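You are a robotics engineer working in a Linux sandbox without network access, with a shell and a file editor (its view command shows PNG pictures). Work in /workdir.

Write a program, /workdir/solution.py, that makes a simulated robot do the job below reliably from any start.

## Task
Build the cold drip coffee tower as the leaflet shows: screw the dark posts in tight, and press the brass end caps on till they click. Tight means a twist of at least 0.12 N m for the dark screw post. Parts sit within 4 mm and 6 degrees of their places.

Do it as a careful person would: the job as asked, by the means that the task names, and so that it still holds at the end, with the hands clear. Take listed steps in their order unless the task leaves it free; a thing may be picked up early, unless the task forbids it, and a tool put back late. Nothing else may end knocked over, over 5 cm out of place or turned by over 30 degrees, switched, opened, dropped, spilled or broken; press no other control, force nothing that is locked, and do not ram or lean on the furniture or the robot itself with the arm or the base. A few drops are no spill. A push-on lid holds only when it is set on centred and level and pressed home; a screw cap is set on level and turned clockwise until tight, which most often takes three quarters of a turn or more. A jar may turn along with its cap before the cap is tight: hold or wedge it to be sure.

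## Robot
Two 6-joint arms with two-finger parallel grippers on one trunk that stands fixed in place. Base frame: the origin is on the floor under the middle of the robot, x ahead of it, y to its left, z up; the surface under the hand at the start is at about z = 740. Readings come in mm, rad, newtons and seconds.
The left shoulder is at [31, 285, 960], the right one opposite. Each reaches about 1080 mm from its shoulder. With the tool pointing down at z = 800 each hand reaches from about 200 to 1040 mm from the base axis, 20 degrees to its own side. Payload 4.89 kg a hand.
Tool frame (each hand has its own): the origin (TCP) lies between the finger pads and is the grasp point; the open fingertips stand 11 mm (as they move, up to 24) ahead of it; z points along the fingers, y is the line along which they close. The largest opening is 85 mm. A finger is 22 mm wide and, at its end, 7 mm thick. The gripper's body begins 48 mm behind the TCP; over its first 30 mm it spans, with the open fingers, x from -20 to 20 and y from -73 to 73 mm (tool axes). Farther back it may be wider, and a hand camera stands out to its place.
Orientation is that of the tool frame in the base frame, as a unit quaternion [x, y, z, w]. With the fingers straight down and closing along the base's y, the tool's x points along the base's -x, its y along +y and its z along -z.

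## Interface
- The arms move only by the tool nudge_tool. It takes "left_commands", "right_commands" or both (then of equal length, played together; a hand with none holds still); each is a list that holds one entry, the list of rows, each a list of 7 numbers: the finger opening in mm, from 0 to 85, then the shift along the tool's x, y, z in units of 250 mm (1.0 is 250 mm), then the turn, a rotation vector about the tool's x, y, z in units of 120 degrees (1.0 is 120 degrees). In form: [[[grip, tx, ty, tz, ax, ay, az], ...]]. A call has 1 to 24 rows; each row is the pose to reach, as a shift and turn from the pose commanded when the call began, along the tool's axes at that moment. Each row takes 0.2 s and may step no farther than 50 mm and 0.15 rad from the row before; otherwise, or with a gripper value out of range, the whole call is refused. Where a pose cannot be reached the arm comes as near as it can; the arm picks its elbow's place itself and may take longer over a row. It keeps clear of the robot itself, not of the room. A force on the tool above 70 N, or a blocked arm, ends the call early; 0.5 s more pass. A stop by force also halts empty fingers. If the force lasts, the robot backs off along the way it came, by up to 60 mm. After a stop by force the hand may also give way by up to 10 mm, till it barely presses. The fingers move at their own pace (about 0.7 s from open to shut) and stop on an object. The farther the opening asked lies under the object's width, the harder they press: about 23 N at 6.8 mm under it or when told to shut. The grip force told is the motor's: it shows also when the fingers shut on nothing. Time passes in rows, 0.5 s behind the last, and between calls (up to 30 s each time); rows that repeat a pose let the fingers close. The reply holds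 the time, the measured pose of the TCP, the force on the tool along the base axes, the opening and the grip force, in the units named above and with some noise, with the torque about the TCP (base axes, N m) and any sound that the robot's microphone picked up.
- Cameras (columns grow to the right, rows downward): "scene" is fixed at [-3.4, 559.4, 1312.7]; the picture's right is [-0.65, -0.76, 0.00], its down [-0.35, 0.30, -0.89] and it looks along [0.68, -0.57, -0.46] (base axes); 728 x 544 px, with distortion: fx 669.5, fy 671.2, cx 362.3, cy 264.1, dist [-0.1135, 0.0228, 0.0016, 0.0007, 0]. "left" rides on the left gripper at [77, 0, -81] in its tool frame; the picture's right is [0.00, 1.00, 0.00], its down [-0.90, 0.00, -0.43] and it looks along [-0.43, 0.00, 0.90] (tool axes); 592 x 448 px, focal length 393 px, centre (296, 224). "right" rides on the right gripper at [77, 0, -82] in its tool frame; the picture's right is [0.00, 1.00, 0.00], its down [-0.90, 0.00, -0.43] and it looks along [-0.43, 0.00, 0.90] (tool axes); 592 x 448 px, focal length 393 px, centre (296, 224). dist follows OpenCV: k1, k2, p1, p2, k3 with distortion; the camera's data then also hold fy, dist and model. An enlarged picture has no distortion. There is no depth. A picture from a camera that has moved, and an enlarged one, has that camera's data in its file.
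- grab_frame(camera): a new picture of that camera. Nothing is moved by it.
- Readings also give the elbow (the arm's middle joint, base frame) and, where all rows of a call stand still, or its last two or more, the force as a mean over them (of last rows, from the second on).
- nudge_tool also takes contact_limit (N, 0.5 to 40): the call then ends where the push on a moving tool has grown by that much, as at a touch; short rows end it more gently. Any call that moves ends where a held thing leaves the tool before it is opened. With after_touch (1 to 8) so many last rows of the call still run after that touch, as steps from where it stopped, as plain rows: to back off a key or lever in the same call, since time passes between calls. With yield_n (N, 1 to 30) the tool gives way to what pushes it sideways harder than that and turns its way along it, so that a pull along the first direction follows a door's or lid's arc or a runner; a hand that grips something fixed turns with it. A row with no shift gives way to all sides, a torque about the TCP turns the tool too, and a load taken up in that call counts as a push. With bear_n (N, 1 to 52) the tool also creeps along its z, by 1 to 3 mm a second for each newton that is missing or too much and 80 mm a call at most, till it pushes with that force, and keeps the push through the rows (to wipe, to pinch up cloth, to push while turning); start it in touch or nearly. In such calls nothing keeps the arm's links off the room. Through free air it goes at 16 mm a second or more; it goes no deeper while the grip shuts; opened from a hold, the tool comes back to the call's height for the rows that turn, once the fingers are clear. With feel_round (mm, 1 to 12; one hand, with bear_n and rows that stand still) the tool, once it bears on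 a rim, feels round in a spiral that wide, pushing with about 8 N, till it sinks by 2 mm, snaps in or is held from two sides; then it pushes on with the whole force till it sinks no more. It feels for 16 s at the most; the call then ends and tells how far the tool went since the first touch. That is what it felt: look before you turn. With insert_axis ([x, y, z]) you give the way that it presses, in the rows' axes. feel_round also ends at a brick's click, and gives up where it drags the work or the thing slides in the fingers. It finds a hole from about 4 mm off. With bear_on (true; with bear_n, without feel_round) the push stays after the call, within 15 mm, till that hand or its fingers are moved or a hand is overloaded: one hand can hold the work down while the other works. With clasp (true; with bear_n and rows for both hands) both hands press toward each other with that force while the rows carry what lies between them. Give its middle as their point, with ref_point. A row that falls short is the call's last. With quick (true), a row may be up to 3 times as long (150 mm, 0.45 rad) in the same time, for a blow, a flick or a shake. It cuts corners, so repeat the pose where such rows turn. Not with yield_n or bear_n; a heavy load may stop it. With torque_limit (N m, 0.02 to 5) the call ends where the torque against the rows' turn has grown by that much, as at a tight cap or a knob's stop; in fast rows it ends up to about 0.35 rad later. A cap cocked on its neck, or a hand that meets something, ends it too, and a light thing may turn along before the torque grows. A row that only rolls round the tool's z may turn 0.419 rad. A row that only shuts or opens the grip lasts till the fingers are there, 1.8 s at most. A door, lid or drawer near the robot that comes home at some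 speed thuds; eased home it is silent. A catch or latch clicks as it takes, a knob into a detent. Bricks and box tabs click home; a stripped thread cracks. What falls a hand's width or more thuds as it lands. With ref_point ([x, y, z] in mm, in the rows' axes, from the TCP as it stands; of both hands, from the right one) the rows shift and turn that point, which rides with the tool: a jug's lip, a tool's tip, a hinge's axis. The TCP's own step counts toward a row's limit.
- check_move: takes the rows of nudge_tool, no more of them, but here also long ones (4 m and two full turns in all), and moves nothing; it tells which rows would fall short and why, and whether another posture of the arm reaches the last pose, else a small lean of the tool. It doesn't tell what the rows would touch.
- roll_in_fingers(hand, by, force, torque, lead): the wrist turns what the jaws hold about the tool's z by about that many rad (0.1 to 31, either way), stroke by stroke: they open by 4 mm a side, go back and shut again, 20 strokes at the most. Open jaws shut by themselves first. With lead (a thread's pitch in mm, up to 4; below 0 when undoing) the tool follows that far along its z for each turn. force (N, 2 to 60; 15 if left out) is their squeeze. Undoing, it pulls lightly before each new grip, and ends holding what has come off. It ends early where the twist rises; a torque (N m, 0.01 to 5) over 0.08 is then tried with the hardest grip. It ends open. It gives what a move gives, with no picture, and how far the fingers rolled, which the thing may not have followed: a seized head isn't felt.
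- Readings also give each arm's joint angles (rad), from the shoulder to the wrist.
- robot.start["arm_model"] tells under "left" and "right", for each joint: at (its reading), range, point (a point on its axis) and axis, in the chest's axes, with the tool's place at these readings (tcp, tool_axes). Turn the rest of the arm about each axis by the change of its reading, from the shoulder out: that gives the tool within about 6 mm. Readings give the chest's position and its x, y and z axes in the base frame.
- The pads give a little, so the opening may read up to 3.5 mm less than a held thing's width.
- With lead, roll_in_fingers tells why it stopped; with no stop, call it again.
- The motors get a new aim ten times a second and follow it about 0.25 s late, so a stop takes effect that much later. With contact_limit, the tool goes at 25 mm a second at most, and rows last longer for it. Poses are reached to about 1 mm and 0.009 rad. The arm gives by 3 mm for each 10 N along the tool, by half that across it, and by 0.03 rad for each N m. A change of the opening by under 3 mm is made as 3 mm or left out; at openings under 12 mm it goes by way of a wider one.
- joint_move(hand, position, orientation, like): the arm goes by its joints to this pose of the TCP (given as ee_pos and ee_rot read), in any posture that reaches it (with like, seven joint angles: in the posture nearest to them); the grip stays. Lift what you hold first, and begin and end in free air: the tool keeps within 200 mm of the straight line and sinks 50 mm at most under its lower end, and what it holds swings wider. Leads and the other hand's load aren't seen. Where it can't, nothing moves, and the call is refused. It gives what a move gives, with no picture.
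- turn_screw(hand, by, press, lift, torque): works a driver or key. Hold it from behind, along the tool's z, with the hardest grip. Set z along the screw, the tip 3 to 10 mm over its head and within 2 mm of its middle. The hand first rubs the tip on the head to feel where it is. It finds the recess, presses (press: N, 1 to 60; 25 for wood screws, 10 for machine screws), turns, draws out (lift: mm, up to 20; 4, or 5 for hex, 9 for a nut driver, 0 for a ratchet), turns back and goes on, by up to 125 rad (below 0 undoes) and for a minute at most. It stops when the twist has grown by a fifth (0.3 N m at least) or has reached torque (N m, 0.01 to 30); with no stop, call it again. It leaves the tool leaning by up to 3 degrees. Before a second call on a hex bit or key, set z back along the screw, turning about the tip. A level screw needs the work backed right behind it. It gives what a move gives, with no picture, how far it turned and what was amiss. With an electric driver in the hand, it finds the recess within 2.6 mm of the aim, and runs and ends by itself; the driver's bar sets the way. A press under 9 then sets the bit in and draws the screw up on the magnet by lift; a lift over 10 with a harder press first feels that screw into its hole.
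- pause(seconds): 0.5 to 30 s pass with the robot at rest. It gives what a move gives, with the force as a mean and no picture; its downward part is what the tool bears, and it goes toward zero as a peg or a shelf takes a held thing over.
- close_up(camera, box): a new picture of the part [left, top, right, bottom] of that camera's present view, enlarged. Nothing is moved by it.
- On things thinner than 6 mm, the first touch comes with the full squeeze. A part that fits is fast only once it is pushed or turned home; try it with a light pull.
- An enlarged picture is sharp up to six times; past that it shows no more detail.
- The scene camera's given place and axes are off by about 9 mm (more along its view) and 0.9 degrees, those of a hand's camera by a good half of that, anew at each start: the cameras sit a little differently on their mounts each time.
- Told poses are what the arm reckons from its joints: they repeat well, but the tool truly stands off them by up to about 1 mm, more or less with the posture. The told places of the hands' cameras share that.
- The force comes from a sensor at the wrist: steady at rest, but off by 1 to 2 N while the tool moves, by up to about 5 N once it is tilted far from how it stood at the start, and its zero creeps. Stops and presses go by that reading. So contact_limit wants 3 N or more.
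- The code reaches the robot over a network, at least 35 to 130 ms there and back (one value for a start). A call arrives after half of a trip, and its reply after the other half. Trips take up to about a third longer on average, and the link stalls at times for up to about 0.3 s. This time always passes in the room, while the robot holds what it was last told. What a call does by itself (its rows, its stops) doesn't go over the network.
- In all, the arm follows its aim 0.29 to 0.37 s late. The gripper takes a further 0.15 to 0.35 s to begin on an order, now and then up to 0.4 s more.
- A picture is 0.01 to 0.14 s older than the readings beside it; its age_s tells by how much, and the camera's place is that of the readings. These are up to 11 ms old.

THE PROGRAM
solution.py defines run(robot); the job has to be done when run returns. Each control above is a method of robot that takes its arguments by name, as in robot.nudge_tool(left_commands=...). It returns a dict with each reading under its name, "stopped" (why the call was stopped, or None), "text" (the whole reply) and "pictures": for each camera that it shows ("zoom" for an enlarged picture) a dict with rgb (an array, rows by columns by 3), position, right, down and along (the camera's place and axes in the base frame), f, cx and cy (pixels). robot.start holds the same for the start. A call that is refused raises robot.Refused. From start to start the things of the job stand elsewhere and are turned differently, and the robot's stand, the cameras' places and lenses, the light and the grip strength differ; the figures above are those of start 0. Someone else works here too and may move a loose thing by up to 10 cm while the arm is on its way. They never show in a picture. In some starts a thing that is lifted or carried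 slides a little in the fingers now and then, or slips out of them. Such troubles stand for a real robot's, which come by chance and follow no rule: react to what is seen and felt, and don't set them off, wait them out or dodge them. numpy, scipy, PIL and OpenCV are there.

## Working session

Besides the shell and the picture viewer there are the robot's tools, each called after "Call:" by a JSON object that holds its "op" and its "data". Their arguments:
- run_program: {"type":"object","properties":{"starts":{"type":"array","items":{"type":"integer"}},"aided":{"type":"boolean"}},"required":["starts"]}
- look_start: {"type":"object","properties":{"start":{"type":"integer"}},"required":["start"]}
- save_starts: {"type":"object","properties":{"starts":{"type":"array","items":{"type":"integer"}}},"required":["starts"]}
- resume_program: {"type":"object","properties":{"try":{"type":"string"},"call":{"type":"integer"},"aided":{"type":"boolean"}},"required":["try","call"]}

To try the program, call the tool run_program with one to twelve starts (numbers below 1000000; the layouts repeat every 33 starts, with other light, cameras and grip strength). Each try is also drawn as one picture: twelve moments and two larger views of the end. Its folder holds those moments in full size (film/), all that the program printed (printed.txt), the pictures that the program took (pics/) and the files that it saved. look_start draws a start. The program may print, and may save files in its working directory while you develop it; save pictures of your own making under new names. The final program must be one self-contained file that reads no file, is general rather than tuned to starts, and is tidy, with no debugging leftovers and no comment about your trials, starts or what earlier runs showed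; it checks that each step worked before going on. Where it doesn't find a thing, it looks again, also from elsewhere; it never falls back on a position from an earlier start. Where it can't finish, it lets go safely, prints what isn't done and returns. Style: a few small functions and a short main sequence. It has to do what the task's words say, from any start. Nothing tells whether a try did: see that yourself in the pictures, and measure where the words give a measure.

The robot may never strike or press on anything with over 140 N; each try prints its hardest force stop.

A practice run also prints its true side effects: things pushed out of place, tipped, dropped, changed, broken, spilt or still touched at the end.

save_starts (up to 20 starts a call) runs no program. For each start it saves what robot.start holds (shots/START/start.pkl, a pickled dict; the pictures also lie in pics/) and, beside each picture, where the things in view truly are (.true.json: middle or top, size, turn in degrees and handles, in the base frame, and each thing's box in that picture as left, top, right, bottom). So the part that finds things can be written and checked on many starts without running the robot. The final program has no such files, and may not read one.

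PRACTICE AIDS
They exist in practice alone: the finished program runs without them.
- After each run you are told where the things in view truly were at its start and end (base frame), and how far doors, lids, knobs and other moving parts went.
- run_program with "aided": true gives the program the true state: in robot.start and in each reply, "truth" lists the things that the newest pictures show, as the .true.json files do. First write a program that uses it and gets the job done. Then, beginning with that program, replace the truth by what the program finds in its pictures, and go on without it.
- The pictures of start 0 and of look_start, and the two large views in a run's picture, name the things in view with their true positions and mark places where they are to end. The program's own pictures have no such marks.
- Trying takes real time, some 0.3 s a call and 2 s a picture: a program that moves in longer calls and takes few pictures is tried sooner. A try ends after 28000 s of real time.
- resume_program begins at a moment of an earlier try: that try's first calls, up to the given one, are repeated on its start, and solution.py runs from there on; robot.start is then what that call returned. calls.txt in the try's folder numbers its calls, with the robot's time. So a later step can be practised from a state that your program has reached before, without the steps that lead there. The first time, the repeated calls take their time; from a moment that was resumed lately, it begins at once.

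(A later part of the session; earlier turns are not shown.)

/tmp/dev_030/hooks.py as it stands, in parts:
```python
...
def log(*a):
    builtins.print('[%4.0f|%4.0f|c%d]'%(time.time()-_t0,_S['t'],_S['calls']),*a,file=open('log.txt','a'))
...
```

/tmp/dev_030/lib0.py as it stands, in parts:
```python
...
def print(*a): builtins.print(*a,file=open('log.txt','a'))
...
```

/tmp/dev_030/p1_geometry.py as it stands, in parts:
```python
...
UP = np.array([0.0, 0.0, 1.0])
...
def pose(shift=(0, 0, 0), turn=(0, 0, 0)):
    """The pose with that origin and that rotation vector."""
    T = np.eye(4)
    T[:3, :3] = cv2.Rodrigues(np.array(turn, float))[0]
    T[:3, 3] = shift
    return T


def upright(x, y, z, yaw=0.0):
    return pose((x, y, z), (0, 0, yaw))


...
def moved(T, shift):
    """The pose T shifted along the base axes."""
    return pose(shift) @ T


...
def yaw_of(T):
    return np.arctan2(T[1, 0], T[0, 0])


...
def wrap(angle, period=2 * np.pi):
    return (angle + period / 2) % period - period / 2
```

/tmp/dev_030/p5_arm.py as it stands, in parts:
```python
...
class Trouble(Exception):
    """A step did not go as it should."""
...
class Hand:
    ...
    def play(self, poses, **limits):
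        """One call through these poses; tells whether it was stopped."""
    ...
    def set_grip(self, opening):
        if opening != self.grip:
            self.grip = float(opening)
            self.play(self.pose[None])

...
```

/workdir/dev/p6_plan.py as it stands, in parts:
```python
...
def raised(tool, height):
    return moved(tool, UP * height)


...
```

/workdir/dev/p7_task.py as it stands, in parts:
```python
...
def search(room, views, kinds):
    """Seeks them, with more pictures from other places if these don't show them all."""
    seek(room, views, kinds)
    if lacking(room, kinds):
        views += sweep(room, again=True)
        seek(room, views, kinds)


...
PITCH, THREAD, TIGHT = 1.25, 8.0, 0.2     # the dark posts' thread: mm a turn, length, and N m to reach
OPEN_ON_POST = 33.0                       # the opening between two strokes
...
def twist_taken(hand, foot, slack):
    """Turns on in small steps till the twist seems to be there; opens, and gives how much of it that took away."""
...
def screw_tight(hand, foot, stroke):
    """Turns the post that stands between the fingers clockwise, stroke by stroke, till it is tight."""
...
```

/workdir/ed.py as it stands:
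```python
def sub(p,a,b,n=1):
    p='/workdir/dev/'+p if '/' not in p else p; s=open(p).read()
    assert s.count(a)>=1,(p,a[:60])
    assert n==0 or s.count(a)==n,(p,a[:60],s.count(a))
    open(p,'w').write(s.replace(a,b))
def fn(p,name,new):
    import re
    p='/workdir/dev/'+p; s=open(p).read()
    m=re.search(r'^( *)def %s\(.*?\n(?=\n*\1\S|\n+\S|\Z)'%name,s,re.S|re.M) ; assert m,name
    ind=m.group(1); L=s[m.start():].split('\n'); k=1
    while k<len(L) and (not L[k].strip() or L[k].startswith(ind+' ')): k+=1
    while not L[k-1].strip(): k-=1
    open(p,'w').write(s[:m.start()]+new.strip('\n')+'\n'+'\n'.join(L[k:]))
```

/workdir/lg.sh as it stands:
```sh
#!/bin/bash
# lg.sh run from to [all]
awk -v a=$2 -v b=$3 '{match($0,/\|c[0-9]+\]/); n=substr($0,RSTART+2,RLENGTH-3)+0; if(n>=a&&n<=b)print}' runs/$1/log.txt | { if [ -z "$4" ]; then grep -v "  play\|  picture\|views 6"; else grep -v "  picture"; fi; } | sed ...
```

```bash
cd /workdir; ./lg.sh 030_start242 222 256 all | cut -c1-175;  ./lg.sh 030_start242 357 420 all | cut -c1-175 | grep -v "g85"
```

```text
c222] play l 1 (951.2 64.5 858.2 y-43 t30) err [-0.6 -1.7 0. ] g33 w33.5 sq0 [-0.1, -1.7, -0.9] tw 0.11 
c222] twist_taken 0.11 
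c223] play l 17 (949.7 54.9 857.3 y32 t30) err [ 0.6 0. -0.2] g33 w33.5 sq0 [-0.2, -0.2, 0.6] tw 0.0 
c224] play l 16 {'torque_limit': 0.2} (948.6 61.5 858.1 y-13 t30) err [-3.1 -1.7 0.9] g0 w21.2 sq24 [-0.6, -1.4, 0.3] tw 0.14 the amount asked; the commanded pose is now the m
c225] play l 1 (948.7 61.9 858.1 y-15 t30) err [-0. 0.2 0. ] g0 w21.2 sq25 [-0.1, -0.6, 0.0] tw 0.18 
c226] play l 1 (948.9 62.5 858.0 y-17 t30) err [ 0. 0.4 -0.1] g0 w21.2 sq25 [-2.6, 2.0, 0.1] tw 0.21 
c227] play l 1 (948.8 62.6 858.0 y-17 t30) err [-0.1 0.1 0. ] g33 w33.1 sq0 [-0.1, -1.9, 0.1] tw 0.14 
c227] twist_taken 0.07 
c228] play l 17 (948.4 53.9 856.9 y32 t30) err [-0.7 -1. -0.5] g33 w33.1 sq0 [-0.3, -0.2, 0.5] tw 0.01 
c229] play l 16 {'torque_limit': 0.2} (948.6 62.0 858.4 y-13 t30) err [-3.1 -1.2 1.4] g0 w22.0 sq25 [-0.9, -2.4, -0.1] tw 0.11 the amount asked; the commanded pose is now the 
c230] play l 1 (948.6 62.4 858.3 y-15 t30) err [-0.2 0.2 -0.1] g0 w22.0 sq25 [-0.7, -0.8, -0.3] tw 0.17 
c231] play l 1 (948.8 63.0 858.4 y-17 t30) err [0. 0.4 0.1] g0 w22.0 sq25 [-2.3, 1.6, -0.3] tw 0.22 
c232] play l 1 (948.8 63.0 858.5 y-17 t30) err [0. 0. 0.1] g33 w32.8 sq0 [-0.2, -2.1, -0.1] tw 0.17 
c232] twist_taken 0.05 
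c233] play l 17 (949.0 54.1 856.5 y32 t30) err [-0.1 -0.8 -0.7] g33 w32.8 sq0 [-0.3, -0.1, 0.8] tw -0.01 
c234] play l 16 {'torque_limit': 0.2} (949.0 62.3 857.0 y-15 t30) err [-2.7 -0.9 0.2] g0 w21.6 sq25 [-0.7, -2.0, -0.5] tw 0.13 the amount asked; the commanded pose is now the 
c235] play l 1 (949.1 62.6 856.9 y-17 t30) err [-0.1 0.1 -0.1] g0 w21.6 sq25 [-0.3, -0.5, -0.2] tw 0.19 
c236] play l 1 (949.2 62.8 857.0 y-20 t30) err [-0.1 0. 0.1] g0 w21.6 sq25 [-1.9, 2.0, 0.1] tw 0.22 
c237] play l 1 (949.2 62.8 857.1 y-20 t30) err [0. 0. 0.1] g33 w33.5 sq0 [-0.3, -1.9, 0.1] tw 0.16 
c237] twist_taken 0.06 
c238] play l 17 (948.2 54.2 856.6 y32 t30) err [-0.9 -0.7 -0.4] g33 w33.5 sq0 [-0.2, -0.4, 0.9] tw 0.02 
c239] play l 16 {'torque_limit': 0.2} (948.5 61.1 857.1 y-9 t30) err [-3.2 -2.1 0.5] g0 w21.2 sq25 [-1.1, -1.4, -0.1] tw 0.15 the amount asked; the commanded pose is now the m
c240] play l 1 (948.5 61.5 857.1 y-11 t30) err [-0.1 0.2 0. ] g0 w21.2 sq25 [-0.6, -0.8, 0.1] tw 0.18 
c241] play l 1 (949.0 62.2 857.2 y-13 t30) err [0.4 0.5 0.1] g0 w21.2 sq24 [-2.8, 0.9, 0.1] tw 0.2 
c242] play l 1 (948.9 62.7 857.2 y-15 t30) err [-0.3 0.3 0. ] g0 w21.2 sq25 [-3.2, 1.4, 0.1] tw 0.19 
c243] play l 1 (949.0 63.2 857.2 y-18 t30) err [-0.1 0.3 0. ] g0 w21.2 sq25 [-0.3, 1.9, 0.0] tw 0.22 
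c244] play l 1 (949.2 63.9 857.1 y-20 t30) err [-0. 0.5 -0.1] g0 w21.2 sq24 [-2.4, 4.3, -0.3] tw 0.26 
c245] play l 1 (949.2 63.9 857.1 y-20 t30) err g33 w33.1 sq0 [-0.4, -1.8, -0.4] tw 0.14 
c245] twist_taken 0.12 
c246] play l 17 (948.9 52.7 856.4 y32 t30) err [-0.2 -2.2 -0.4] g33 w33.1 sq0 [-0.2, -0.3, 0.6] tw 0.03 
c247] play l 16 {'torque_limit': 0.2} (949.0 62.6 857.1 y-17 t30) err [-2.7 -0.6 0.6] g0 w21.6 sq25 [-0.6, -2.2, 0.0] tw 0.13 the amount asked; the commanded pose is now the m
c248] play l 1 (949.1 63.1 857.1 y-19 t30) err [-0.1 0.3 0. ] g0 w21.6 sq24 [0.1, -1.2, -0.3] tw 0.2 
c249] play l 1 (949.4 63.8 857.3 y-21 t30) err [0.1 0.5 0.2] g0 w21.6 sq24 [-1.7, 1.2, -0.2] tw 0.2 
c250] play l 1 (949.5 64.3 857.3 y-23 t29) err [-0.1 0.3 0. ] g0 w21.6 sq26 [-0.3, 0.9, -0.1] tw 0.23 
c251] play l 1 (949.7 64.8 857.2 y-25 t29) err [-0.1 0.3 -0.1] g0 w21.6 sq25 [-0.1, 1.3, -0.1] tw 0.22 
c252] play l 1 (950.2 65.3 857.1 y-28 t29) err [ 0.2 0.4 -0.1] g0 w21.6 sq25 [-1.9, 2.7, -0.2] tw 0.25 
c253] play l 1 (950.2 65.4 857.2 y-28 t29) err [0. 0.1 0.1] g33 w33.5 sq0 [-0.6, -2.3, -0.2] tw 0.18 
c253] twist_taken 0.07 
c254] play l 17 (948.5 52.7 856.4 y32 t30) err [-0.6 -2.2 -0.2] g33 w33.1 sq0 [-0.1, -0.1, 0.8] tw 0.0 
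c255] play l 16 {'torque_limit': 0.2} (949.3 63.1 856.9 y-20 t30) err [-2.4 -0.1 0.6] g0 w21.2 sq25 [-0.1, -2.1, -0.3] tw 0.14 the amount asked; the commanded pose is now the 
c256] play l 1 (949.5 63.5 856.9 y-22 t30) err [-0. 0.2 0. ] g0 w21.2 sq24 [0.5, -1.2, 0.1] tw 0.19 
c357] follow base 2 views 6 score 0.79 moved [17. 12.4 0. ] [ 0. 0. -4.1] (900.8 21.0 740.0 y-1.3 t0.0) 
c357] follow plate 1 views 6 score 0.93 moved [-0.1 0.1 0. ] [0. 0. 0.1] (689.2 -186.5 754.0 y-99.7 t0.0) 
c357] follow plate 1 views 6 score 0.95 moved [0. 0. 0.] (695.1 243.1 754.0 y-95.5 t0.0) 
c357] follow leaflet 1 views 6 score 0.82 moved [-0.3 -0.2 0. ] [-0. -0. 0.2] (1139.0 -257.0 868.6 y1.5 t60.0) 
c357] follow rack 1 views 6 score 0.90 moved [0.1 0.2 0. ] [0. 0. 0.1] (907.9 333.5 740.0 y81.2 t0.0) 
c357] follow pale post 1 views 6 score 0.75 moved [-0.2 0. 0. ] (925.1 245.6 760.0 y81.1 t0.0) 
c357] follow dark post 1 views 6 score 0.80 moved [0. 0.2 0. ] (892.0 420.7 752.0 y81.1 t0.0) 
c357] follow pale post 1 views 6 score 0.76 moved [-0.1 0. 0. ] (950.8 411.5 760.0 y81.1 t0.0) 
c357] follow dark post 1 views 6 score 0.78 moved [-0.1 0.3 0. ] (883.1 365.5 752.0 y81.1 t0.0) 
c357] follow pale post 1 views 6 score 0.76 moved [-0. -0. 0.] (942.2 356.1 760.0 y81.1 t0.0) 
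c357] follow pale post 1 views 6 score 0.78 moved [ 0.2 -0. 0. ] (933.7 300.9 760.0 y81.1 t0.0) 
c357] follow stand 1 views 6 score 0.63 moved [-0.3 -0.7 0. ] [0. 0. 0.3] (862.7 -191.8 740.0 y-83.6 t0.0) 
c357] follow basket 1 views 6 score 0.83 moved [-0.5 0. 0. ] (955.7 -423.3 740.0 y0.0 t0.0) 
c357] follow carafe 1 views 6 score 0.78 moved [-0.2 -0.3 0. ] (837.0 -347.2 740.0 y0.0 t0.0) 
c357] follow globe 1 views 6 score 0.57 moved [-0.2 -0. 0. ] (867.1 -235.9 748.0 y-84.0 t0.0) 
c357] follow funnel 1 views 6 score 0.74 moved [-0.4 -0. 0. ] (837.7 113.5 740.0 y0.0 t0.0) 
c357] follow lid 1 views 6 score 0.85 moved [0.2 0. 0. ] (731.3 -365.2 740.0 y0.0 t0.0) 
c357] follow screen 1 views 6 score 0.93 moved [-0.6 -0.4 0. ] (976.1 -117.2 740.0 y0.0 t0.0) 
c357] follow cap 1 views 6 score 0.92 moved [0. 0.1 0. ] (799.0 301.2 740.0 y0.0 t0.0) 
c357] follow cap 1 views 6 score 0.94 moved [-0.1 0.3 0. ] (693.9 451.2 740.0 y0.0 t0.0) 
c357] follow cap 1 views 6 score 0.90 moved [0. 0.1 0. ] (623.5 518.8 740.0 y0.0 t0.0) 
c357] follow cap 1 views 6 score 0.91 moved [0. 0.1 0. ] (622.5 383.7 740.0 y0.0 t0.0) 
c357] follow dark post 1 views 6 score 0.26 moved [4.5 4.2 0. ] [ 0. -0. 0.] (958.1 62.3 759.5 y32.1 t0.2) 
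c357] find dark post (974.8 64.5 752.0 y-1.3 t0.0) 0.70 
c365] find dark post (974.6 64.3 752.0 y-1.3 t0.0) 0.66 29.6s
c365] best_plan funnel cost 1.2 left w56 hc0.0 from (837.7 113.5 740.0 y0.0 t0.0) pick (836.8 116.8 809.3 y-75 t30) lift 135 place (899.2 24.0 914.3 y-61 t30) drop 55 stroke 0
c365] best_plan screen cost 5.5 right w12 hc2.9 from (976.1 -117.2 740.0 y0.0 t0.0) pick (968.7 -121.5 777.0 y-150 t-30) lift 35 place (894.6 15.1 976.0 y-136 t-30) drop 35 st
c365] best_plan dark post cost 4.0 left w22 hc0.0 from (974.6 64.3 752.0 y-1.3 t0.0) pick (969.3 65.9 843.1 y-16 t30) lift 55 place (968.4 63.1 843.1 y14 t30) drop 55 stroke 1
c367] follow base 2 0.88 moved [0.2 0. 0. ] (901.0 21.0 740.0 y-1.3 t0.0) 
c368] play l 1 (794.1 20.5 959.6 y-0 t10) err [ 0.1 0. -0.1] g35 w35.2 sq0 [0.5, -0.5, 0.0] tw 0.01 
c369] play l 5 (889.8 44.7 921.7 y9 t23) err [0.1 1. 0. ] g35 w35.2 sq0 [-0.6, -1.3, 0.5] tw 0.07 
c370] play l 12 {'contact_limit': 12} (935.6 54.2 903.4 y14 t30) err [ 0.6 -0.6 -0.3] g35 w35.2 sq0 [-0.2, -1.1, 0.5] tw 0.08 
c371] follow dark post 1 0.72 moved [4.1 1.3 0. ] (978.7 65.6 752.0 y-1.3 t0.0) 
c372] play l 8 {'contact_limit': 12} (950.8 59.8 882.8 y14 t30) err [-0.5 0.8 0.8] g35 w35.2 sq0 [0.0, -1.4, 0.9] tw 0.11 
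c373] play l 3 {'contact_limit': 12} (951.2 58.4 881.6 y14 t30) err [-0.1 -0.6 -0.4] g35 w35.2 sq0 [-0.1, -1.1, 0.9] tw 0.08 
c374] play l 14 {'contact_limit': 8} (972.6 64.1 843.3 y14 t30) err [-0.5 -0.2 0.2] g35 w35.2 sq0 [-0.3, -1.3, 0.7] tw 0.09 
c375] play l 12 {'torque_limit': 0.2} (974.1 67.2 843.1 y-62 t30) err [-1.6 -3.9 0.1] g0 w21.2 sq25 [-3.5, -11.1, -0.2] tw 0.11 
c376] play l 13 (974.2 68.1 843.4 y14 t30) err [1.6 4. 0.4] g33 w33.1 sq0 [0.1, -0.8, 0.5] tw 0.06 
c377] play l 12 {'torque_limit': 0.2} (974.8 66.7 843.4 y-61 t30) err [-0.9 -4.4 0.6] g0 w21.2 sq25 [-1.9, -11.8, 1.0] tw 0.09 
c378] play l 13 (973.9 69.0 841.9 y13 t30) err [ 1.3 4.9 -0.9] g33 w33.1 sq0 [0.0, -0.7, 0.5] tw 0.05 
c379] play l 12 {'torque_limit': 0.2} (974.5 67.3 842.1 y-61 t30) err [-1.2 -3.8 -0.4] g0 w21.6 sq24 [-0.6, -9.6, -0.5] tw 0.11 
c380] play l 13 (973.3 67.6 842.6 y13 t30) err [0.7 3.5 0.1] g33 w33.5 sq0 [-0.3, -1.2, 0.5] tw 0.08 
c381] play l 12 {'torque_limit': 0.2} (974.2 68.4 842.3 y-62 t30) err [-1.5 -2.7 0. ] g0 w21.6 sq25 [-4.8, -7.7, -0.5] tw 0.06 
c382] play l 13 (974.7 66.9 842.5 y14 t31) err [2.1 2.8 0.2] g33 w33.1 sq0 [0.2, -1.1, 0.1] tw 0.08 
c383] play l 12 {'torque_limit': 0.2} (974.4 67.3 841.9 y-62 t30) err [-1.3 -3.8 -0.1] g0 w21.6 sq24 [0.9, -9.1, -0.5] tw 0.1 
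c384] play l 13 (973.5 67.6 841.5 y13 t30) err [ 0.9 3.5 -0.5] g33 w33.1 sq0 [0.1, -1.1, 0.3] tw 0.07 
c385] play l 12 {'torque_limit': 0.2} (974.0 68.3 841.6 y-61 t30) err [-1.7 -2.8 -0.1] g0 w21.6 sq25 [-3.0, -6.4, -0.4] tw 0.09 
c386] play l 13 (974.8 67.0 842.1 y14 t30) err [2.2 2.9 0.4] g33 w33.1 sq0 [0.0, -0.9, 0.4] tw 0.05 
c387] play l 12 {'torque_limit': 0.2} (974.5 67.5 842.0 y-62 t31) err [-1.2 -3.6 0.5] g0 w21.6 sq24 [-0.1, -9.3, 1.1] tw 0.08 
c388] play l 13 (973.1 68.1 841.1 y13 t30) err [ 0.5 4. -0.4] g33 w33.1 sq0 [0.3, -0.8, 0.6] tw 0.06 
c389] play l 12 {'torque_limit': 0.2} (973.9 69.0 841.3 y-61 t30) err [-1.8 -2.1 0.1] g0 w21.2 sq25 [-5.1, -4.5, -0.6] tw 0.11 
c390] play l 13 (974.6 65.7 841.3 y13 t30) err [2. 1.6 0.1] g33 w33.1 sq0 [-0.4, -0.9, 0.4] tw 0.05 
c391] play l 12 {'torque_limit': 0.2} (974.2 67.6 841.2 y-26 t31) err [-1.5 -3.5 0.2] g0 w22.0 sq24 [2.1, -2.3, 1.1] tw -0.06 the amount asked; the commanded pose is now the m
c392] play l 1 (974.5 67.5 841.3 y-27 t31) err [ 0.2 -0.3 0.1] g0 w21.6 sq25 [1.3, -2.9, 0.5] tw 0.24 
c393] play l 1 (974.6 67.4 841.3 y-30 t31) err [ 0. -0.3 0. ] g0 w21.6 sq25 [2.5, -5.0, -0.1] tw 0.21 
c394] play l 1 (974.7 67.0 841.3 y-32 t31) err [ 0. -0.6 0. ] g0 w21.2 sq25 [2.0, -4.9, -0.2] tw 0.22 
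c395] play l 1 (974.6 67.2 841.3 y-34 t31) err [-0.2 0. 0. ] g0 w21.2 sq25 [0.3, -5.1, -0.1] tw 0.29 
c396] play l 1 (974.2 68.4 841.2 y-34 t31) err [-0.4 1.2 -0.1] g33 w33.1 sq0 [-0.1, -2.5, -0.2] tw 0.16 
c396] twist_taken 0.13 
c397] play l 13 (973.0 64.6 841.8 y13 t30) err [0.4 0.5 0.8] g33 w33.1 sq0 [0.0, -0.9, 0.3] tw 0.04 
c398] play l 12 {'torque_limit': 0.2} (972.8 66.8 841.6 y12 t30) err [-2.9 -4.3 0.8] g0 w21.6 sq25 [1.2, -0.4, 1.0] tw -0.02 the amount asked; the commanded pose is now the me
c399] play l 1 (972.8 66.9 841.6 y11 t30) err [-0.1 -0.1 0. ] g0 w21.6 sq25 [0.3, -1.4, 0.6] tw 0.28 
c400] play l 1 (972.8 66.9 841.6 y10 t30) err g33 w33.1 sq0 [-0.2, -1.4, 0.4] tw 0.09 
c400] twist_taken 0.19 
c400] screw_tight done twist 0.09 
c401] play l 1 (972.8 66.9 841.7 y10 t30) err [0. 0. 0.1] g46 w46.4 sq0 [0.0, -1.3, 0.3] tw 0.08 
c402] play l 11 {'contact_limit': 15} (938.2 59.7 902.2 y10 t30) err [-0.1 -0.6 -0. ] g46 w46.4 sq0 [-0.1, -0.8, 0.0] tw 0.03 
c403] follow base 2 0.79 moved [0.4 0.8 0. ] [0. 0. 1.1] (901.4 21.8 740.0 y-0.3 t0.0) 
c403] follow dark post 1 0.60 moved [0. 0. 0.4] (973.6 66.5 752.4 y-0.3 t0.0) 
c403] follow dark post 1 0.75 moved [0.3 2.8 0. ] (974.3 67.1 752.0 y-1.3 t0.0) 
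c403] install DONE dark post (973.6 66.5 752.0 y-0.3 t0.0) 
c403] best_plan dark post cost 1.9 left w22 hc0.0 from (883.1 365.5 752.0 y81.1 t0.0) pick (880.8 363.8 854.3 y36 t15) lift 55 place (826.7 -24.3 854.3 y30 t15) drop 55 stroke
c404] play l 1 (938.2 59.8 902.0 y10 t30) err [ 0. 0.1 -0.2] g35 w35.2 sq0 [-0.2, -0.9, 0.0] tw 0.02 
c405] play l 4 (937.8 59.9 981.7 y10 t30) err [-0.4 0.1 -0.3] g35 w35.2 sq0 [-0.7, -1.1, -0.2] tw 0.04 
c406] play l 10 (866.9 353.6 982.4 y36 t15) err [0.7 0.5 0.4] g35 w35.2 sq0 [0.3, -0.9, 0.9] tw 0.0 
c407] play l 3 (865.8 353.0 972.4 y36 t15) err [-0.4 -0.1 0.4] g35 w35.2 sq0 [0.1, -0.1, 0.9] tw 0.0 
c408] play l 13 {'contact_limit': 12} (866.4 352.9 921.6 y36 t15) err [ 0.2 -0.2 -0.4] g35 w35.2 sq0 [0.3, -0.4, 1.2] tw 0.01 
c409] follow dark post 1 0.68 moved [0.1 0. 0. ] (883.2 365.5 752.0 y81.1 t0.0) 
c410] play l 7 {'contact_limit': 12} (871.7 356.7 897.9 y36 t15) err [ 0.2 -0.2 0.1] g35 w35.2 sq0 [-0.3, -0.3, 1.2] tw -0.01 
c411] play l 14 {'contact_limit': 8} (881.1 363.7 854.2 y36 t15) err [ 0.2 -0.1 -0.1] g35 w35.2 sq0 [-0.5, -0.1, 1.3] tw -0.03 
c412] play l 1 (881.2 363.7 854.1 y36 t15) err [ 0.1 0. -0.1] g18 w21.2 sq19 [-0.1, -0.2, 1.2] tw -0.02 
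c414] play l 12 (881.3 363.7 909.4 y36 t15) err [0.1 0. 0.3] g18 w21.2 sq19 [0.3, -0.2, -0.3] tw -0.02 
c415] play l 10 (880.2 364.0 1009.4 y36 t15) err [-1.1 0.3 0. ] g18 w21.2 sq18 [-0.3, -0.2, -0.4] tw -0.04 
c416] play l 16 (853.0 169.6 1009.0 y33 t15) err [-0.4 -0.3 -0.4] g18 w21.2 sq18 [-0.2, 0.2, 0.1] tw -0.04 
c417] play l 16 (826.3 -24.1 1010.1 y30 t15) err [-0.4 0.2 0.7] g18 w21.2 sq19 [0.0, 0.1, 0.3] tw -0.02 
c418] play l 10 (826.8 -23.9 908.6 y29 t15) err [ 0.1 0.4 -0.7] g18 w21.2 sq19 [-0.1, 0.1, 0.2] tw -0.04 
c419] inspect_load dark post slid 0.0 nominal 
c419] follow base 3 0.87 moved [-0. 0.5 0. ] [ 0. 0. -0.2] (901.4 22.3 740.0 y-0.4 t0.0) 
c420] play l 3 (827.0 -23.9 909.6 y29 t15) err [ 0.5 -0.3 0.3] g18 w21.2 sq18 [0.3, -0.3, 0.4] tw -0.01 
```

```bash
cd /workdir; cat > dev/t_base.py <<'EOF'
import re,glob,sys
import numpy as np
for f in sorted(glob.glob('/workdir/runs/*/log.txt')):
    run=f.split('/')[-2]
    if int(run[:3])<int(sys.argv[1]): continue
    B=[];out=[];n=0;tt=0;last=None;tl=None
    for l in open(f):
        l=re.sub(' +',' ',l).replace('( ','(')
        m=re.search(r'follow base.*\((\S+) (\S+) \S+ y(\S+)',l)
        if m: B.append(np.array(m.groups(),float)); last=B[-1] if last is None else last
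        if 'torque_limit' in l: n+=1; tl=re.search(r' t(\S+)\)',l).group(1)
        if 'twist_taken' in l: tt+=1
        if 'install DONE dark' in l: out.append('%d/%d t%s d%.0f'%(n,tt,tl,np.hypot(*(B[-1]-last)[:2]))); n=tt=0; last=B[-1]
    if B: print(run,'x%.0f'%B[0][0],(B[-1]-B[0]).round(0),' | '.join(out))
EOF
python dev/t_base.py 26; ./lg.sh 030_start242 120 222 all | cut -c1-150 | grep "torque_limit\|taken\|inspect\|lower\|follow"
```

```text
026_start12 x654 [-1. -2. -2.] 15/0 t14 d2 | 15/0 t15 d0 | 15/0 t15 d1 | 15/0 t15 d1
026_start16 x724 [-1.  4. -8.] 15/0 t15 d1 | 15/0 t15 d5 | 15/0 t15 d2 | 15/0 t1 d2
026_start18 x665 [-1.  2.  0.] 15/0 t15 d0 | 15/0 t15 d2 | 15/0 t15 d1 | 16/0 t0 d2
026_start21 x892 [-3.  0. -1.] 36/0 t30 d0 | 22/0 t30 d3 | 16/0 t15 d1 | 21/0 t15 d1
026_start26 x615 [-0. -2. -6.] 15/0 t14 d1 | 15/0 t15 d3 | 15/0 t15 d1 | 16/0 t0 d3
026_start28 x708 [ 4. -3. -6.] 15/0 t15 d1 | 17/0 t15 d2 | 15/0 t15 d1 | 15/0 t0 d7
026_start30 x691 [-2.  5.  1.] 15/0 t1 d1 | 15/0 t15 d2 | 15/0 t15 d2 | 15/0 t-0 d1
026_start36 x831 [-0.  4. -4.] 19/0 t30 d1 | 21/0 t30 d0 | 21/0 t15 d4 | 15/0 t-0 d2
027_start200 x767 [-3.  2. -4.] 18/0 t15 d0 | 15/0 t15 d1 | 16/0 t16 d4 | 15/0 t-0 d3
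027_start201 x830 [-3.  1. -1.] 19/0 t30 d2 | 21/0 t30 d1 | 22/0 t16 d3 | 15/0 t-0 d1
027_start202 x569 [-2.  1. -3.] 15/0 t15 d1 | 15/0 t15 d0 | 15/0 t15 d2 | 16/0 t1 d2
027_start203 x620 [-2.  3. -1.] 15/0 t16 d2 | 15/0 t15 d2 | 15/0 t14 d1 | 15/0 t0 d4
027_start204 x733 [ 0. -1. -3.] 15/0 t15 d0 | 15/0 t15 d1 | 15/0 t15 d0 | 15/0 t0 d1
027_start205 x658 [-1. -1. -6.] 15/0 t15 d0 | 15/0 t15 d1 | 15/0 t15 d3 | 15/0 t0 d3
027_start206 x788 [-2.  3. -0.] 21/0 t15 d1 | 18/0 t15 d2 | 15/0 t15 d1 | 15/0 t0 d1
027_start207 x908 [-6.  6. -1.] 36/0 t45 d1 | 24/0 t30 d1 | 23/0 t15 d3 | 81/0 t0 d3
027_start208 x836 [ 4.  0. -2.] 21/0 t30 d2 | 21/0 t30 d1 | 31/0 t15 d5 | 15/0 t1 d3
027_start209 x886 [ 2. -1. -6.] 2/0 t45 d2 | 29/0 t30 d2 | 23/0 t16 d3 | 15/0 t-0 d1
028_start12 x653 [1. 0. 0.] 
030_start210 x655 [-4. -2. -2.] 15/1 t15 d1 | 15/1 t15 d1 | 15/1 t16 d2 | 15/1 t15 d2
030_start211 x796 [ 0.  3. -4.] 22/1 t30 d1 | 16/1 t30 d4 | 15/1 t15 d2 | 15/1 t0 d0
030_start212 x740 [-3.  5. -2.] 15/1 t15 d4 | 15/1 t14 d3 | 15/1 t15 d1 | 15/1 t-1 d3
030_start213 x664 [-6. -1. -4.] 15/1 t15 d2 | 15/1 t15 d2 | 15/1 t15 d4 | 15/1 t1 d2
030_start214 x724 [-9.  4. -6.] 15/1 t15 d1 | 16/1 t16 d6 | 16/1 t15 d3 | 15/1 t0 d1
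030_start215 x776 [ 2.  1. -1.] 19/1 t15 d2 | 21/1 t15 d1 | 15/1 t15 d0 | 15/1 t-0 d2
030_start216 x666 [ 4. -1. -4.] 15/1 t15 d0 | 15/1 t15 d1 | 15/1 t15 d3 | 15/1 t0 d1
030_start217 x836 [ 1.  2. -5.] 19/1 t31 d2 | 24/1 t31 d2 | 17/1 t15 d4 | 15/1 t0 d1
030_start218 x689 [-4.  5. -2.] 15/1 t15 d3 | 16/1 t15 d1 | 15/1 t15 d1 | 15/1 t15 d2
030_start219 x893 [-3.  1. -2.] 37/1 t30 d1 | 23/1 t30 d3 | 17/1 t15 d2 | 21/1 t15 d1
030_start220 x882 [-1. -1. -2.] 27/1 t31 d2 | 36/1 t30 d1 | 18/2 t30 d2 | 15/1 t-0 d2
030_start242 x884 [18. 13. -3.] 36/1 t30 d1 | 35/21 t30 d22 | 18/1 t15 d1 | 16/1 t15 d1
c120] play l 10 {'torque_limit': 0.2} (953.5 -24.2 827.0 y-57 t30) err [ 0.5 -0. -3.6] g0 w21.2 sq25 [3.5, -5.7, -6.8] tw 0.18 
c122] play l 10 {'torque_limit': 0.2} (953.0 -23.5 834.0 y-57 t30) err [0. 0.7 3.6] g0 w21.2 sq25 [-2.5, -0.7, 3.8] tw 0.17 
c124] play l 10 {'torque_limit': 0.2} (953.1 -24.8 826.9 y-57 t30) err [ 0.1 -0.6 -3.3] g0 w21.2 sq25 [-0.8, -2.0, -10.7] tw 0.16 
c126] play l 10 {'torque_limit': 0.2} (953.3 -24.3 834.1 y-57 t30) err [ 0.3 -0.1 4.1] g0 w21.2 sq25 [-1.0, -2.9, 5.4] tw 0.14 
c128] play l 10 {'torque_limit': 0.2} (953.1 -24.2 826.1 y-56 t30) err [ 0.1 -0. -3.7] g0 w21.2 sq25 [-2.2, -1.8, -11.3] tw 0.13 
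c130] play l 10 {'torque_limit': 0.2} (953.1 -24.1 833.5 y-57 t30) err [0.1 0.1 3.9] g0 w21.2 sq24 [-1.5, -3.5, 5.2] tw 0.15 
c132] play l 10 {'torque_limit': 0.2} (952.7 -23.8 825.6 y-57 t29) err [-0.3 0.4 -3.8] g0 w21.2 sq25 [-0.4, -2.2, -10.4] tw 0.19 
c134] play l 10 {'torque_limit': 0.2} (953.7 -25.2 833.5 y-57 t30) err [ 0.7 -1. 4.3] g0 w21.2 sq25 [4.4, -8.3, 6.6] tw 0.17 
c136] play l 10 {'torque_limit': 0.2} (952.8 -23.0 825.4 y-57 t29) err [-0.2 1.2 -3.6] g0 w21.2 sq25 [-0.9, 0.8, -7.2] tw 0.15 
c138] play l 10 {'torque_limit': 0.2} (953.3 -23.7 832.3 y-57 t30) err [0.3 0.5 3.5] g0 w21.2 sq25 [-1.2, -2.1, 5.1] tw 0.12 
c140] play l 10 {'torque_limit': 0.2} (953.2 -23.3 825.0 y-57 t30) err [ 0.2 0.9 -3.5] g0 w21.2 sq25 [-1.8, -0.1, -7.0] tw 0.13 
c142] play l 10 {'torque_limit': 0.2} (953.6 -24.0 831.7 y-57 t30) err [0.6 0.2 3.4] g0 w21.2 sq24 [-0.2, -2.6, 3.9] tw 0.17 
c144] play l 10 {'torque_limit': 0.2} (952.9 -22.7 825.0 y-57 t30) err [-0.1 1.5 -3.1] g0 w21.2 sq25 [-2.2, -0.1, -7.6] tw 0.14 
c146] play l 10 {'torque_limit': 0.2} (951.0 -26.7 831.1 y-34 t30) err [-2. -2.5 3.2] g0 w21.2 sq25 [0.4, -2.8, 0.8] tw -0.03 the amount asked; the co
c148] twist_taken 0.22 
c151] follow base 1 0.88 moved [0.1 0. 0. ] [ 0. 0. -0.7] (883.3 9.7 740.0 y2.4 t0.0) 
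c151] follow dark post 1 0.78 moved [0. 0. 0.4] (957.1 -32.3 752.4 y2.4 t0.0) 
c151] follow dark post 1 0.79 moved [ 0.4 -1.5 0. ] (957.9 -32.9 752.0 y3.1 t0.0) 
c155] follow dark post 1 0.72 moved [0.3 0.3 0. ] (874.9 310.3 752.0 y81.1 t0.0) 
c163] inspect_load dark post slid 0.0 nominal 
c163] follow base 2 0.87 moved [ 0.6 -1.1 0. ] [0. 0. 0.4] (883.9 8.7 740.0 y2.8 t0.0) 
c168] lower high -0.5 
c169] play l 16 {'torque_limit': 0.2} (952.2 64.2 860.3 y-73 t30) err [ 0.5 1. -0. ] g0 w22.0 sq24 [6.8, 1.3, -3.9] tw 0.18 
c171] play l 16 {'torque_limit': 0.2} (952.8 66.1 860.4 y-73 t30) err [1.1 2.9 0.4] g0 w21.2 sq25 [3.0, 2.1, -0.7] tw 0.12 
c173] play l 16 {'torque_limit': 0.2} (953.4 66.3 859.6 y-72 t30) err [ 1.7 3.1 -0. ] g0 w22.0 sq24 [3.3, 2.6, -0.6] tw 0.12 
c175] play l 16 {'torque_limit': 0.2} (947.3 61.7 860.4 y-23 t30) err [-4.4 -1.5 1.2] g0 w21.2 sq25 [-1.0, -1.9, 0.0] tw 0.14 the amount asked; the co
c182] twist_taken 0.08 
c184] play l 16 {'torque_limit': 0.2} (951.1 65.8 859.9 y-54 t30) err [-0.6 2.6 0.9] g0 w21.6 sq25 [-0.5, -2.5, -0.5] tw 0.12 the amount asked; the co
c197] twist_taken 0.06 
c199] play l 16 {'torque_limit': 0.2} (954.0 65.7 858.3 y-73 t30) err [ 2.3 2.5 -0.3] g0 w21.2 sq25 [5.7, 2.7, -1.0] tw 0.2 
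c201] play l 16 {'torque_limit': 0.2} (954.5 68.2 859.2 y-73 t30) err [2.8 5. 1. ] g0 w22.0 sq25 [6.8, 4.8, 1.3] tw 0.21 
c203] play l 16 {'torque_limit': 0.2} (947.1 62.3 857.4 y-21 t29) err [-4.6 -0.9 -0.5] g0 w21.6 sq25 [-0.7, -1.3, 0.1] tw 0.12 the amount asked; the c
c207] twist_taken 0.07 
c209] play l 16 {'torque_limit': 0.2} (949.4 64.8 858.7 y-32 t30) err [-2.3 1.6 1. ] g0 w21.2 sq24 [-0.4, -1.5, 0.5] tw 0.12 the amount asked; the com
c213] twist_taken 0.05 
c215] play l 16 {'torque_limit': 0.2} (950.2 63.8 858.5 y-30 t30) err [-1.5 0.6 1.1] g0 w21.6 sq25 [-0.3, -2.4, -0.2] tw 0.15 the amount asked; the co
c222] twist_taken 0.11 
```

```bash
cd /workdir; cat > /tmp/e.py <<'EOF'
from ed import *
fn('p7_task.py','screw_tight','''def screw_tight(hand, foot, stroke):
    """Turns the post that stands between the fingers clockwise, stroke by stroke, till it is tight."""
    start, turned, slack = hand.pose, 0.0, hand.twist

    def at(angle):
        sunk = min(PITCH * (turned + angle) / (2 * np.pi), THREAD)
        return pose(foot - UP * sunk) @ upright(0, 0, 0, -angle) @ pose(-foot) @ start

    def reached():
        return wrap(yaw_of(start) - yaw_of(hand.pose) - stroke / 2) + stroke / 2

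    angles = np.linspace(0, stroke, int(stroke / 0.13) + 2)[1:]
    while turned < 1.5 * 2 * np.pi * THREAD / PITCH:
        hand.grip = 0.0
        stopped = hand.play([hand.pose] + [at(a) for a in angles], torque_limit=TIGHT)
        if abs(hand.width - 22) > 3:
            raise Trouble('the post is no longer between the fingers')
        if stopped:
            hand.play([moved(hand.pose, (at(reached()) - hand.pose)[:3, 3] * [1, 1, 0])])
            if twist_taken(hand, foot, slack) > 0.85 * TIGHT:
                return
        hand.set_grip(OPEN_ON_POST)
        angle, start = reached(), raised(start, -max(hand.slide, 0) * (turned == 0))
        hand.play([raised(at(a), -PITCH * (angle - a) / (2 * np.pi)) for a in np.linspace(angle, 0, len(angles) + 2)[1:]])
        turned, slack = turned + angle, hand.twist
    raise Trouble('the post does not get tight')
''')
EOF
PYTHONPATH=. python /tmp/e.py; ./lg.sh 030_start242 730 925 all | cut -c1-175 | grep -v "g85\|views 6" | head -120
```

```text
c730] play l 3 (826.0 67.3 1058.4 y-16 t15) err [ 0.3 -0.2 0.3] g18 w21.2 sq19 [1.0, -1.0, -0.7] tw 0.0 
c731] play l 23 {'contact_limit': 6} (826.0 67.7 997.4 y-16 t15) err [ 0.3 0.2 -0.7] g18 w21.2 sq19 [0.6, -1.1, -0.3] tw 0.02 
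c732] play l 14 {'contact_limit': 5} (825.9 67.9 992.5 y-15 t15) err [0.2 0.4 9.4] g18 w21.2 sq18 [1.9, -0.1, 0.8] tw -0.01 ose now lies on the row's line, as far along as the
c732] lower high -0.6 
c733] play l 1 (825.9 67.9 992.5 y-15 t15) err g34 w34.5 sq0 [0.8, -1.0, 0.1] tw 0.01 
c734] play l 11 {'contact_limit': 15} (808.6 73.4 1060.1 y-15 t15) err [-0. 0.6 -0.1] g34 w34.5 sq0 [1.1, -1.2, -1.0] tw 0.0 
c735] follow base 9 0.70 moved [-0.1 0. 0. ] (898.5 22.2 740.0 y-0.1 t0.0) 
c735] follow pale post 1 0.81 moved [ 0.3 -0.3 0. ] (827.0 66.9 875.0 y-0.0 t0.0) 
c735] install DONE pale post (826.6 67.3 875.0 y-0.1 t0.0) 3.0s
c735] best_plan plate cost 5.3 left w42 hc3.0 from (689.2 -186.5 754.0 y-99.7 t0.0) pick (730.2 -190.1 766.6 y-100 t24) lift 35 place (895.3 63.2 1023.6 y-0 t24) drop 45 strok
c736] play l 1 (808.6 73.4 1060.2 y-15 t15) err [0. 0. 0.1] g55 w55.6 sq0 [1.0, -1.5, -1.0] tw 0.02 
c737] play l 15 (735.2 -162.9 1060.9 y-99 t24) err [ 0.2 -0.9 0.7] g55 w55.2 sq0 [0.8, -1.0, -0.5] tw -0.06 
c738] play l 7 (735.1 -162.2 880.3 y-100 t24) err [ 0.1 -0.2 -0.2] g55 w55.2 sq0 [0.9, -1.3, -0.1] tw -0.07 
c739] play l 12 {'contact_limit': 12} (735.8 -161.9 830.6 y-100 t24) err [0.8 0.1 0.1] g55 w55.2 sq0 [0.8, -1.6, -0.4] tw -0.07 
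c740] follow plate 1 0.86 moved [-1.2 -1.1 0. ] (688.0 -187.6 754.0 y-99.7 t0.0) 
c741] play l 8 {'contact_limit': 12} (731.9 -172.9 807.2 y-100 t24) err [-0.1 0.3 -0.5] g55 w55.2 sq0 [1.1, -1.1, -0.3] tw -0.08 
c742] play l 14 {'contact_limit': 8} (728.4 -191.5 767.4 y-100 t24) err [-0.5 -0.3 0.8] g55 w55.2 sq0 [0.8, -1.2, -0.4] tw -0.08 
c743] play l 1 (728.5 -191.4 767.5 y-100 t24) err [0.1 0.1 0.1] g38 w44.9 sq24 [1.1, -1.1, -0.3] tw -0.1 
c745] play l 8 (728.9 -191.6 802.2 y-100 t24) err [ 0.4 -0.2 -0.3] g38 w43.6 sq21 [1.0, -1.1, -2.2] tw -0.09 
c746] play l 11 (729.1 -192.0 922.0 y-99 t24) err [ 0.2 -0.4 -0.2] g38 w43.6 sq21 [1.1, -1.2, -2.8] tw -0.11 
c747] play l 13 (763.1 -139.6 922.0 y-50 t24) err [ 0.1 0.2 -0.1] g38 w43.6 sq21 [0.8, -2.1, -1.7] tw 0.03 
c748] play l 13 (796.8 -87.3 922.7 y-0 t24) err [-0. 0.2 0.5] g38 w43.6 sq21 [0.6, -1.5, -1.4] tw 0.07 
c749] play l 13 (797.2 -87.4 1068.3 y-0 t24) err [ 0.4 0.1 -0.3] g38 w43.6 sq20 [0.9, -1.4, -2.0] tw 0.04 
c750] play l 15 (894.2 63.5 1067.9 y0 t24) err [-1.1 0.3 -0.7] g38 w43.6 sq21 [0.7, -1.5, -1.5] tw 0.08 
c751] inspect_load plate slid -4.0 nominal 
c751] PRINT Trouble: the plate has shifted in the fingers.
c752] play l 9 (894.7 63.4 1108.5 y0 t24) err [ 0.5 -0.1 0.6] g38 w43.6 sq21 [0.7, -1.1, -1.7] tw 0.05 
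c753] play l 12 (788.3 64.3 1195.7 y0 t24) err [-0.8 0.9 -0.2] g38 w43.6 sq21 [0.6, -1.3, -1.3] tw 0.05 
c754] play l 17 (760.4 -53.6 1024.4 y-50 t24) err [ 0.2 -1. 0.7] g38 w43.6 sq20 [0.8, -1.3, -1.5] tw 0.01 
c755] play l 17 (731.8 -169.5 851.9 y-99 t24) err [-0.3 0.1 0.3] g38 w43.6 sq21 [1.0, -1.0, -1.4] tw -0.07 
c756] play l 6 (729.2 -192.1 802.3 y-100 t24) err [ 0.7 -0.7 -0.2] g38 w43.6 sq20 [0.7, -1.3, -1.4] tw -0.05 
c757] play l 23 {'contact_limit': 5} (729.3 -191.5 775.0 y-100 t24) err [ 0.8 -0.1 35. ] g38 w43.6 sq21 [0.9, -1.2, -1.4] tw -0.06 ose now lies on the row's line, as far along
c758] play l 1 (728.3 -191.9 775.3 y-100 t24) err [-1. -0.4 0.3] g57 w56.8 sq0 [1.3, -1.4, -0.9] tw -0.1 
c759] play l 11 {'contact_limit': 15} (733.0 -163.3 838.3 y-100 t24) err [ 0.2 0.1 -0.8] g57 w56.8 sq0 [1.0, -1.6, -0.9] tw -0.09 
c806] find plate (688.1 -189.5 754.0 y81.0 t0.0) 0.95 
c813] find plate (688.4 -189.5 754.0 y-99.1 t0.0) 0.98 
c813] best_plan plate cost 5.3 left w42 hc3.0 from (688.4 -189.5 754.0 y-99.1 t0.0) pick (729.4 -192.6 766.6 y-99 t24) lift 35 place (895.8 63.1 1023.6 y-0 t24) drop 45 stroke
c816] follow base 10 0.81 moved [-0.3 -0.1 0. ] (898.8 22.0 740.0 y-0.1 t0.0) 
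c817] play l 1 (793.6 23.0 1083.0 y-0 t10) err [ 0.1 -0.1 0.8] g55 w54.9 sq0 [0.1, -0.4, 0.4] tw -0.01 
c818] play l 4 (793.6 22.8 1030.7 y-0 t10) err [ 0. -0.2 0.2] g55 w54.9 sq0 [0.6, -0.6, 0.6] tw 0.01 
c819] play l 17 (733.9 -164.4 1030.8 y-99 t24) err [0. 0.1 0.3] g55 w54.9 sq0 [1.0, -0.9, 0.1] tw -0.06 
c820] play l 6 (734.6 -164.6 881.1 y-99 t24) err [ 0.7 -0.1 0.6] g55 w54.9 sq0 [0.9, -1.2, -0.2] tw -0.06 
c821] play l 13 {'contact_limit': 12} (733.6 -164.7 829.8 y-99 t24) err [-0.3 -0.2 -0.7] g55 w54.9 sq0 [0.7, -1.2, -0.1] tw -0.06 
c822] follow plate 1 0.86 moved [-1.7 -1.2 0. ] [0. 0. 0.1] (686.7 -190.7 754.0 y-99.0 t0.0) 
c823] play l 7 {'contact_limit': 12} (730.5 -175.1 807.8 y-99 t23) err [-0.1 0.6 0.1] g55 w54.9 sq0 [0.7, -1.1, 0.0] tw -0.04 
c824] play l 14 {'contact_limit': 8} (727.8 -194.0 766.8 y-99 t24) err [ 0.1 -0.2 0.2] g55 w54.9 sq0 [0.9, -0.8, 0.1] tw -0.05 
c825] play l 1 (727.9 -194.0 766.9 y-99 t24) err [0.1 0. 0.1] g38 w44.9 sq24 [1.0, -1.0, 0.1] tw -0.05 
c827] play l 8 (728.3 -194.1 801.4 y-99 t24) err [ 0.4 -0.1 -0.5] g38 w44.5 sq22 [0.9, -1.0, -2.5] tw -0.08 
c828] play l 11 (728.0 -194.0 921.0 y-99 t24) err [-0.3 0.1 -0.4] g38 w44.5 sq24 [0.7, -1.2, -2.1] tw -0.06 
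c829] play l 13 (762.8 -141.2 921.6 y-50 t24) err [ 0. -0.3 0.4] g38 w44.5 sq22 [0.4, -2.0, -1.9] tw 0.07 
c830] play l 13 (797.6 -87.1 921.5 y0 t24) err [0. 0.6 0.1] g38 w44.5 sq22 [0.5, -1.1, -1.0] tw 0.08 
c831] play l 13 (797.0 -87.6 1068.5 y0 t24) err [-0.6 0.1 -0.1] g38 w43.9 sq22 [0.5, -0.6, -1.5] tw 0.03 
c832] play l 15 (896.5 62.4 1069.0 y-0 t24) err [ 0.7 -0.7 0.4] g38 w43.9 sq23 [0.7, -1.4, -1.0] tw 0.08 
c833] inspect_load plate slid -3.0 nominal 
c833] PRINT Trouble: the plate has shifted in the fingers.
c834] play l 9 (896.7 62.5 1108.8 y-0 t24) err [ 0.2 0.1 -0.2] g38 w43.9 sq21 [0.3, -1.2, -2.0] tw 0.06 
c835] play l 12 (791.3 62.4 1197.0 y-0 t24) err [ 0.2 -0.1 0.8] g38 w43.9 sq23 [0.6, -0.9, -1.5] tw 0.04 
c836] play l 18 (760.8 -55.6 1024.3 y-50 t24) err [-0.4 -0.6 0.2] g38 w43.9 sq23 [1.1, -1.3, -1.0] tw 0.0 
c837] play l 18 (729.7 -172.1 851.0 y-99 t24) err [-1.5 0.2 -0.1] g38 w43.9 sq22 [0.7, -1.0, -1.5] tw -0.04 
c838] play l 6 (728.3 -194.4 802.0 y-99 t24) err [ 0.4 -0.4 0.1] g38 w43.9 sq22 [0.9, -0.9, -1.5] tw -0.05 
c839] play l 23 {'contact_limit': 5} (728.6 -194.2 769.5 y-99 t24) err [ 0.7 -0.2 29.5] g38 w43.9 sq22 [0.8, -1.2, -0.5] tw -0.05 ose now lies on the row's line, as far along 
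c840] play l 1 (728.7 -194.1 769.6 y-99 t24) err [0.1 0.1 0.1] g57 w57.6 sq0 [0.7, -1.6, -0.2] tw -0.06 
c841] play l 11 {'contact_limit': 15} (732.1 -165.6 833.2 y-99 t24) err [-0.8 0.6 -0.4] g57 w57.6 sq0 [1.1, -1.5, -1.2] tw -0.09 
c887] find plate (688.8 -191.2 754.0 y-98.5 t0.0) 0.94 
c894] find plate (689.1 -191.2 754.0 y81.5 t0.0) 0.98 
c894] best_plan plate cost 5.8 right w42 hc3.0 from (689.1 -191.2 754.0 y81.5 t0.0) pick (729.1 -200.6 766.6 y81 t24) lift 35 place (895.6 -18.8 1023.6 y-0 t24) drop 45 stroke
c896] follow base 10 0.83 moved [1.8 1. 0. ] (900.8 23.2 740.0 y-0.1 t0.0) 
c897] play r 1 (757.2 22.3 1060.9 y0 t20) err [-0.1 -0.2 0.2] g55 w54.9 sq0 [0.7, 0.9, 1.9] tw -0.06 
c898] play r 13 (729.0 -191.9 864.3 y69 t24) err [-0.6 0.2 0.1] g55 w54.9 sq0 [1.4, 0.1, 2.6] tw 0.09 
c899] play r 13 {'contact_limit': 12} (724.5 -229.8 830.6 y82 t24) err [-0.4 -1. 0.1] g55 w54.9 sq0 [-0.1, 0.1, 2.4] tw 0.01 
c900] follow plate 1 0.87 moved [-0. 0.7 0. ] (689.0 -190.5 754.0 y81.5 t0.0) 
c901] play r 8 {'contact_limit': 12} (726.7 -217.3 808.2 y82 t24) err [0.3 0.8 0.5] g55 w54.9 sq0 [1.0, 0.1, 1.9] tw 0.07 
c902] play r 14 {'contact_limit': 8} (729.4 -200.3 766.3 y81 t24) err [ 0.3 -0.3 -0.3] g55 w54.9 sq0 [0.8, -0.3, 2.3] tw 0.08 
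c903] play r 1 (729.5 -200.4 766.4 y81 t24) err [ 0.1 -0.1 0.1] g38 w44.9 sq24 [1.7, -1.3, 2.2] tw 0.13 
c905] play r 8 (729.0 -199.8 801.2 y81 t24) err [-0.5 0.6 -0.2] g38 w44.9 sq24 [0.8, -0.7, 0.4] tw 0.06 
c906] play r 11 (729.3 -199.7 921.2 y81 t24) err [0.3 0.1 0. ] g38 w44.9 sq24 [0.4, -0.3, -0.1] tw 0.02 
c907] play r 20 (905.2 -198.7 921.1 y-0 t24) err [-0.5 -0.1 -0.1] g38 w44.9 sq24 [0.9, 0.8, 1.1] tw -0.06 
c908] play r 13 (905.4 -198.6 1068.5 y0 t24) err [-0.3 -0. -0.1] g38 w44.9 sq24 [0.7, 0.7, -0.5] tw -0.07 
c909] play r 15 (896.7 -19.0 1068.6 y-0 t24) err [ 1.1 -0.2 0. ] g38 w44.9 sq24 [0.5, 0.7, 0.6] tw -0.05 
c910] inspect_load plate slid -0.5 nominal 
c911] play r 3 (897.4 -17.6 1068.3 y-0 t24) err [-0. 0.2 0.2] g38 w44.5 sq24 [1.1, 0.9, 0.3] tw -0.07 
c912] play r 16 {'contact_limit': 6} (897.4 -17.3 1027.8 y-0 t24) err [-0. 0.5 -0.3] g38 w44.5 sq23 [0.4, 0.5, 0.5] tw -0.03 
c913] play r 15 {'contact_limit': 5} (896.5 -18.2 1022.5 y-0 t24) err [-0.9 -0.4 9.4] g38 w44.5 sq23 [2.0, 2.1, 2.2] tw -0.1 ose now lies on the row's line, as far along as th
c913] lower high -0.6 
c914] play r 1 (897.0 -18.0 1022.4 y-0 t24) err [ 0.5 0.2 -0.1] g58 w57.6 sq0 [0.9, 1.3, 1.7] tw -0.09 
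c915] play r 11 {'contact_limit': 15} (868.4 -17.7 1086.8 y-0 t24) err [0. 0.4 0.5] g58 w57.6 sq0 [1.4, 1.7, 1.0] tw -0.13 
c916] follow base 10 0.68 moved [-0.1 -0.5 0. ] [0. 0. 0.1] (900.7 22.7 740.0 y0.0 t0.0) 
c916] follow plate 1 0.86 moved [-0.9 -0.4 0. ] (899.9 22.7 1011.0 y-0.1 t0.0) 
c916] install DONE plate (899.9 22.7 1011.0 y-0.1 t0.0) 2.9s
c916] best_plan cap cost 5.2 right w22 hc2.9 from (622.4 383.8 740.0 y0.0 t0.0) pick (616.4 373.4 772.0 y60 t45) lift 35 place (962.3 -28.3 1053.0 y30 t45) drop 35 stroke 0.0 
c917] play r 1 (868.4 -17.7 1086.4 y-0 t24) err [ 0. 0. -0.4] g35 w35.6 sq0 [1.5, 1.8, 1.2] tw -0.13 
c918] play r 14 (590.4 330.6 1084.9 y60 t45) err [-1.3 0.1 -1.5] g35 w35.6 sq0 [2.1, -0.9, 2.3] tw 0.24 
c919] play r 8 (591.9 330.4 871.7 y60 t45) err [ 0.2 -0.1 0.2] g35 w35.6 sq0 [1.4, -0.3, 2.2] tw 0.16 
c920] play r 13 {'contact_limit': 12} (591.9 330.7 822.0 y60 t45) err [0.2 0.2 0.5] g35 w35.6 sq0 [1.5, 0.1, 2.0] tw 0.14 
c921] follow cap 1 0.69 moved [2.3 2.7 0. ] (624.7 386.5 740.0 y0.0 t0.0) 
c922] play r 8 {'contact_limit': 12} (603.6 348.9 803.6 y60 t45) err [ 0.8 0.4 -0.3] g35 w35.6 sq0 [0.9, -0.2, 2.0] tw 0.1 
c923] play r 14 {'contact_limit': 8} (618.2 375.6 772.0 y60 t45) err [-0.5 -0.5 -0. ] g35 w35.6 sq0 [1.7, 0.0, 2.5] tw 0.16 
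c924] play r 1 (618.2 375.6 772.1 y60 t45) err [0. 0. 0.1] g19 w18.9 sq0 [1.5, -0.2, 2.6] tw 0.14 
c925] play r 1 (618.2 375.6 772.1 y60 t45) err g35 w35.6 sq0 [2.0, -0.2, 2.5] tw 0.19 
```

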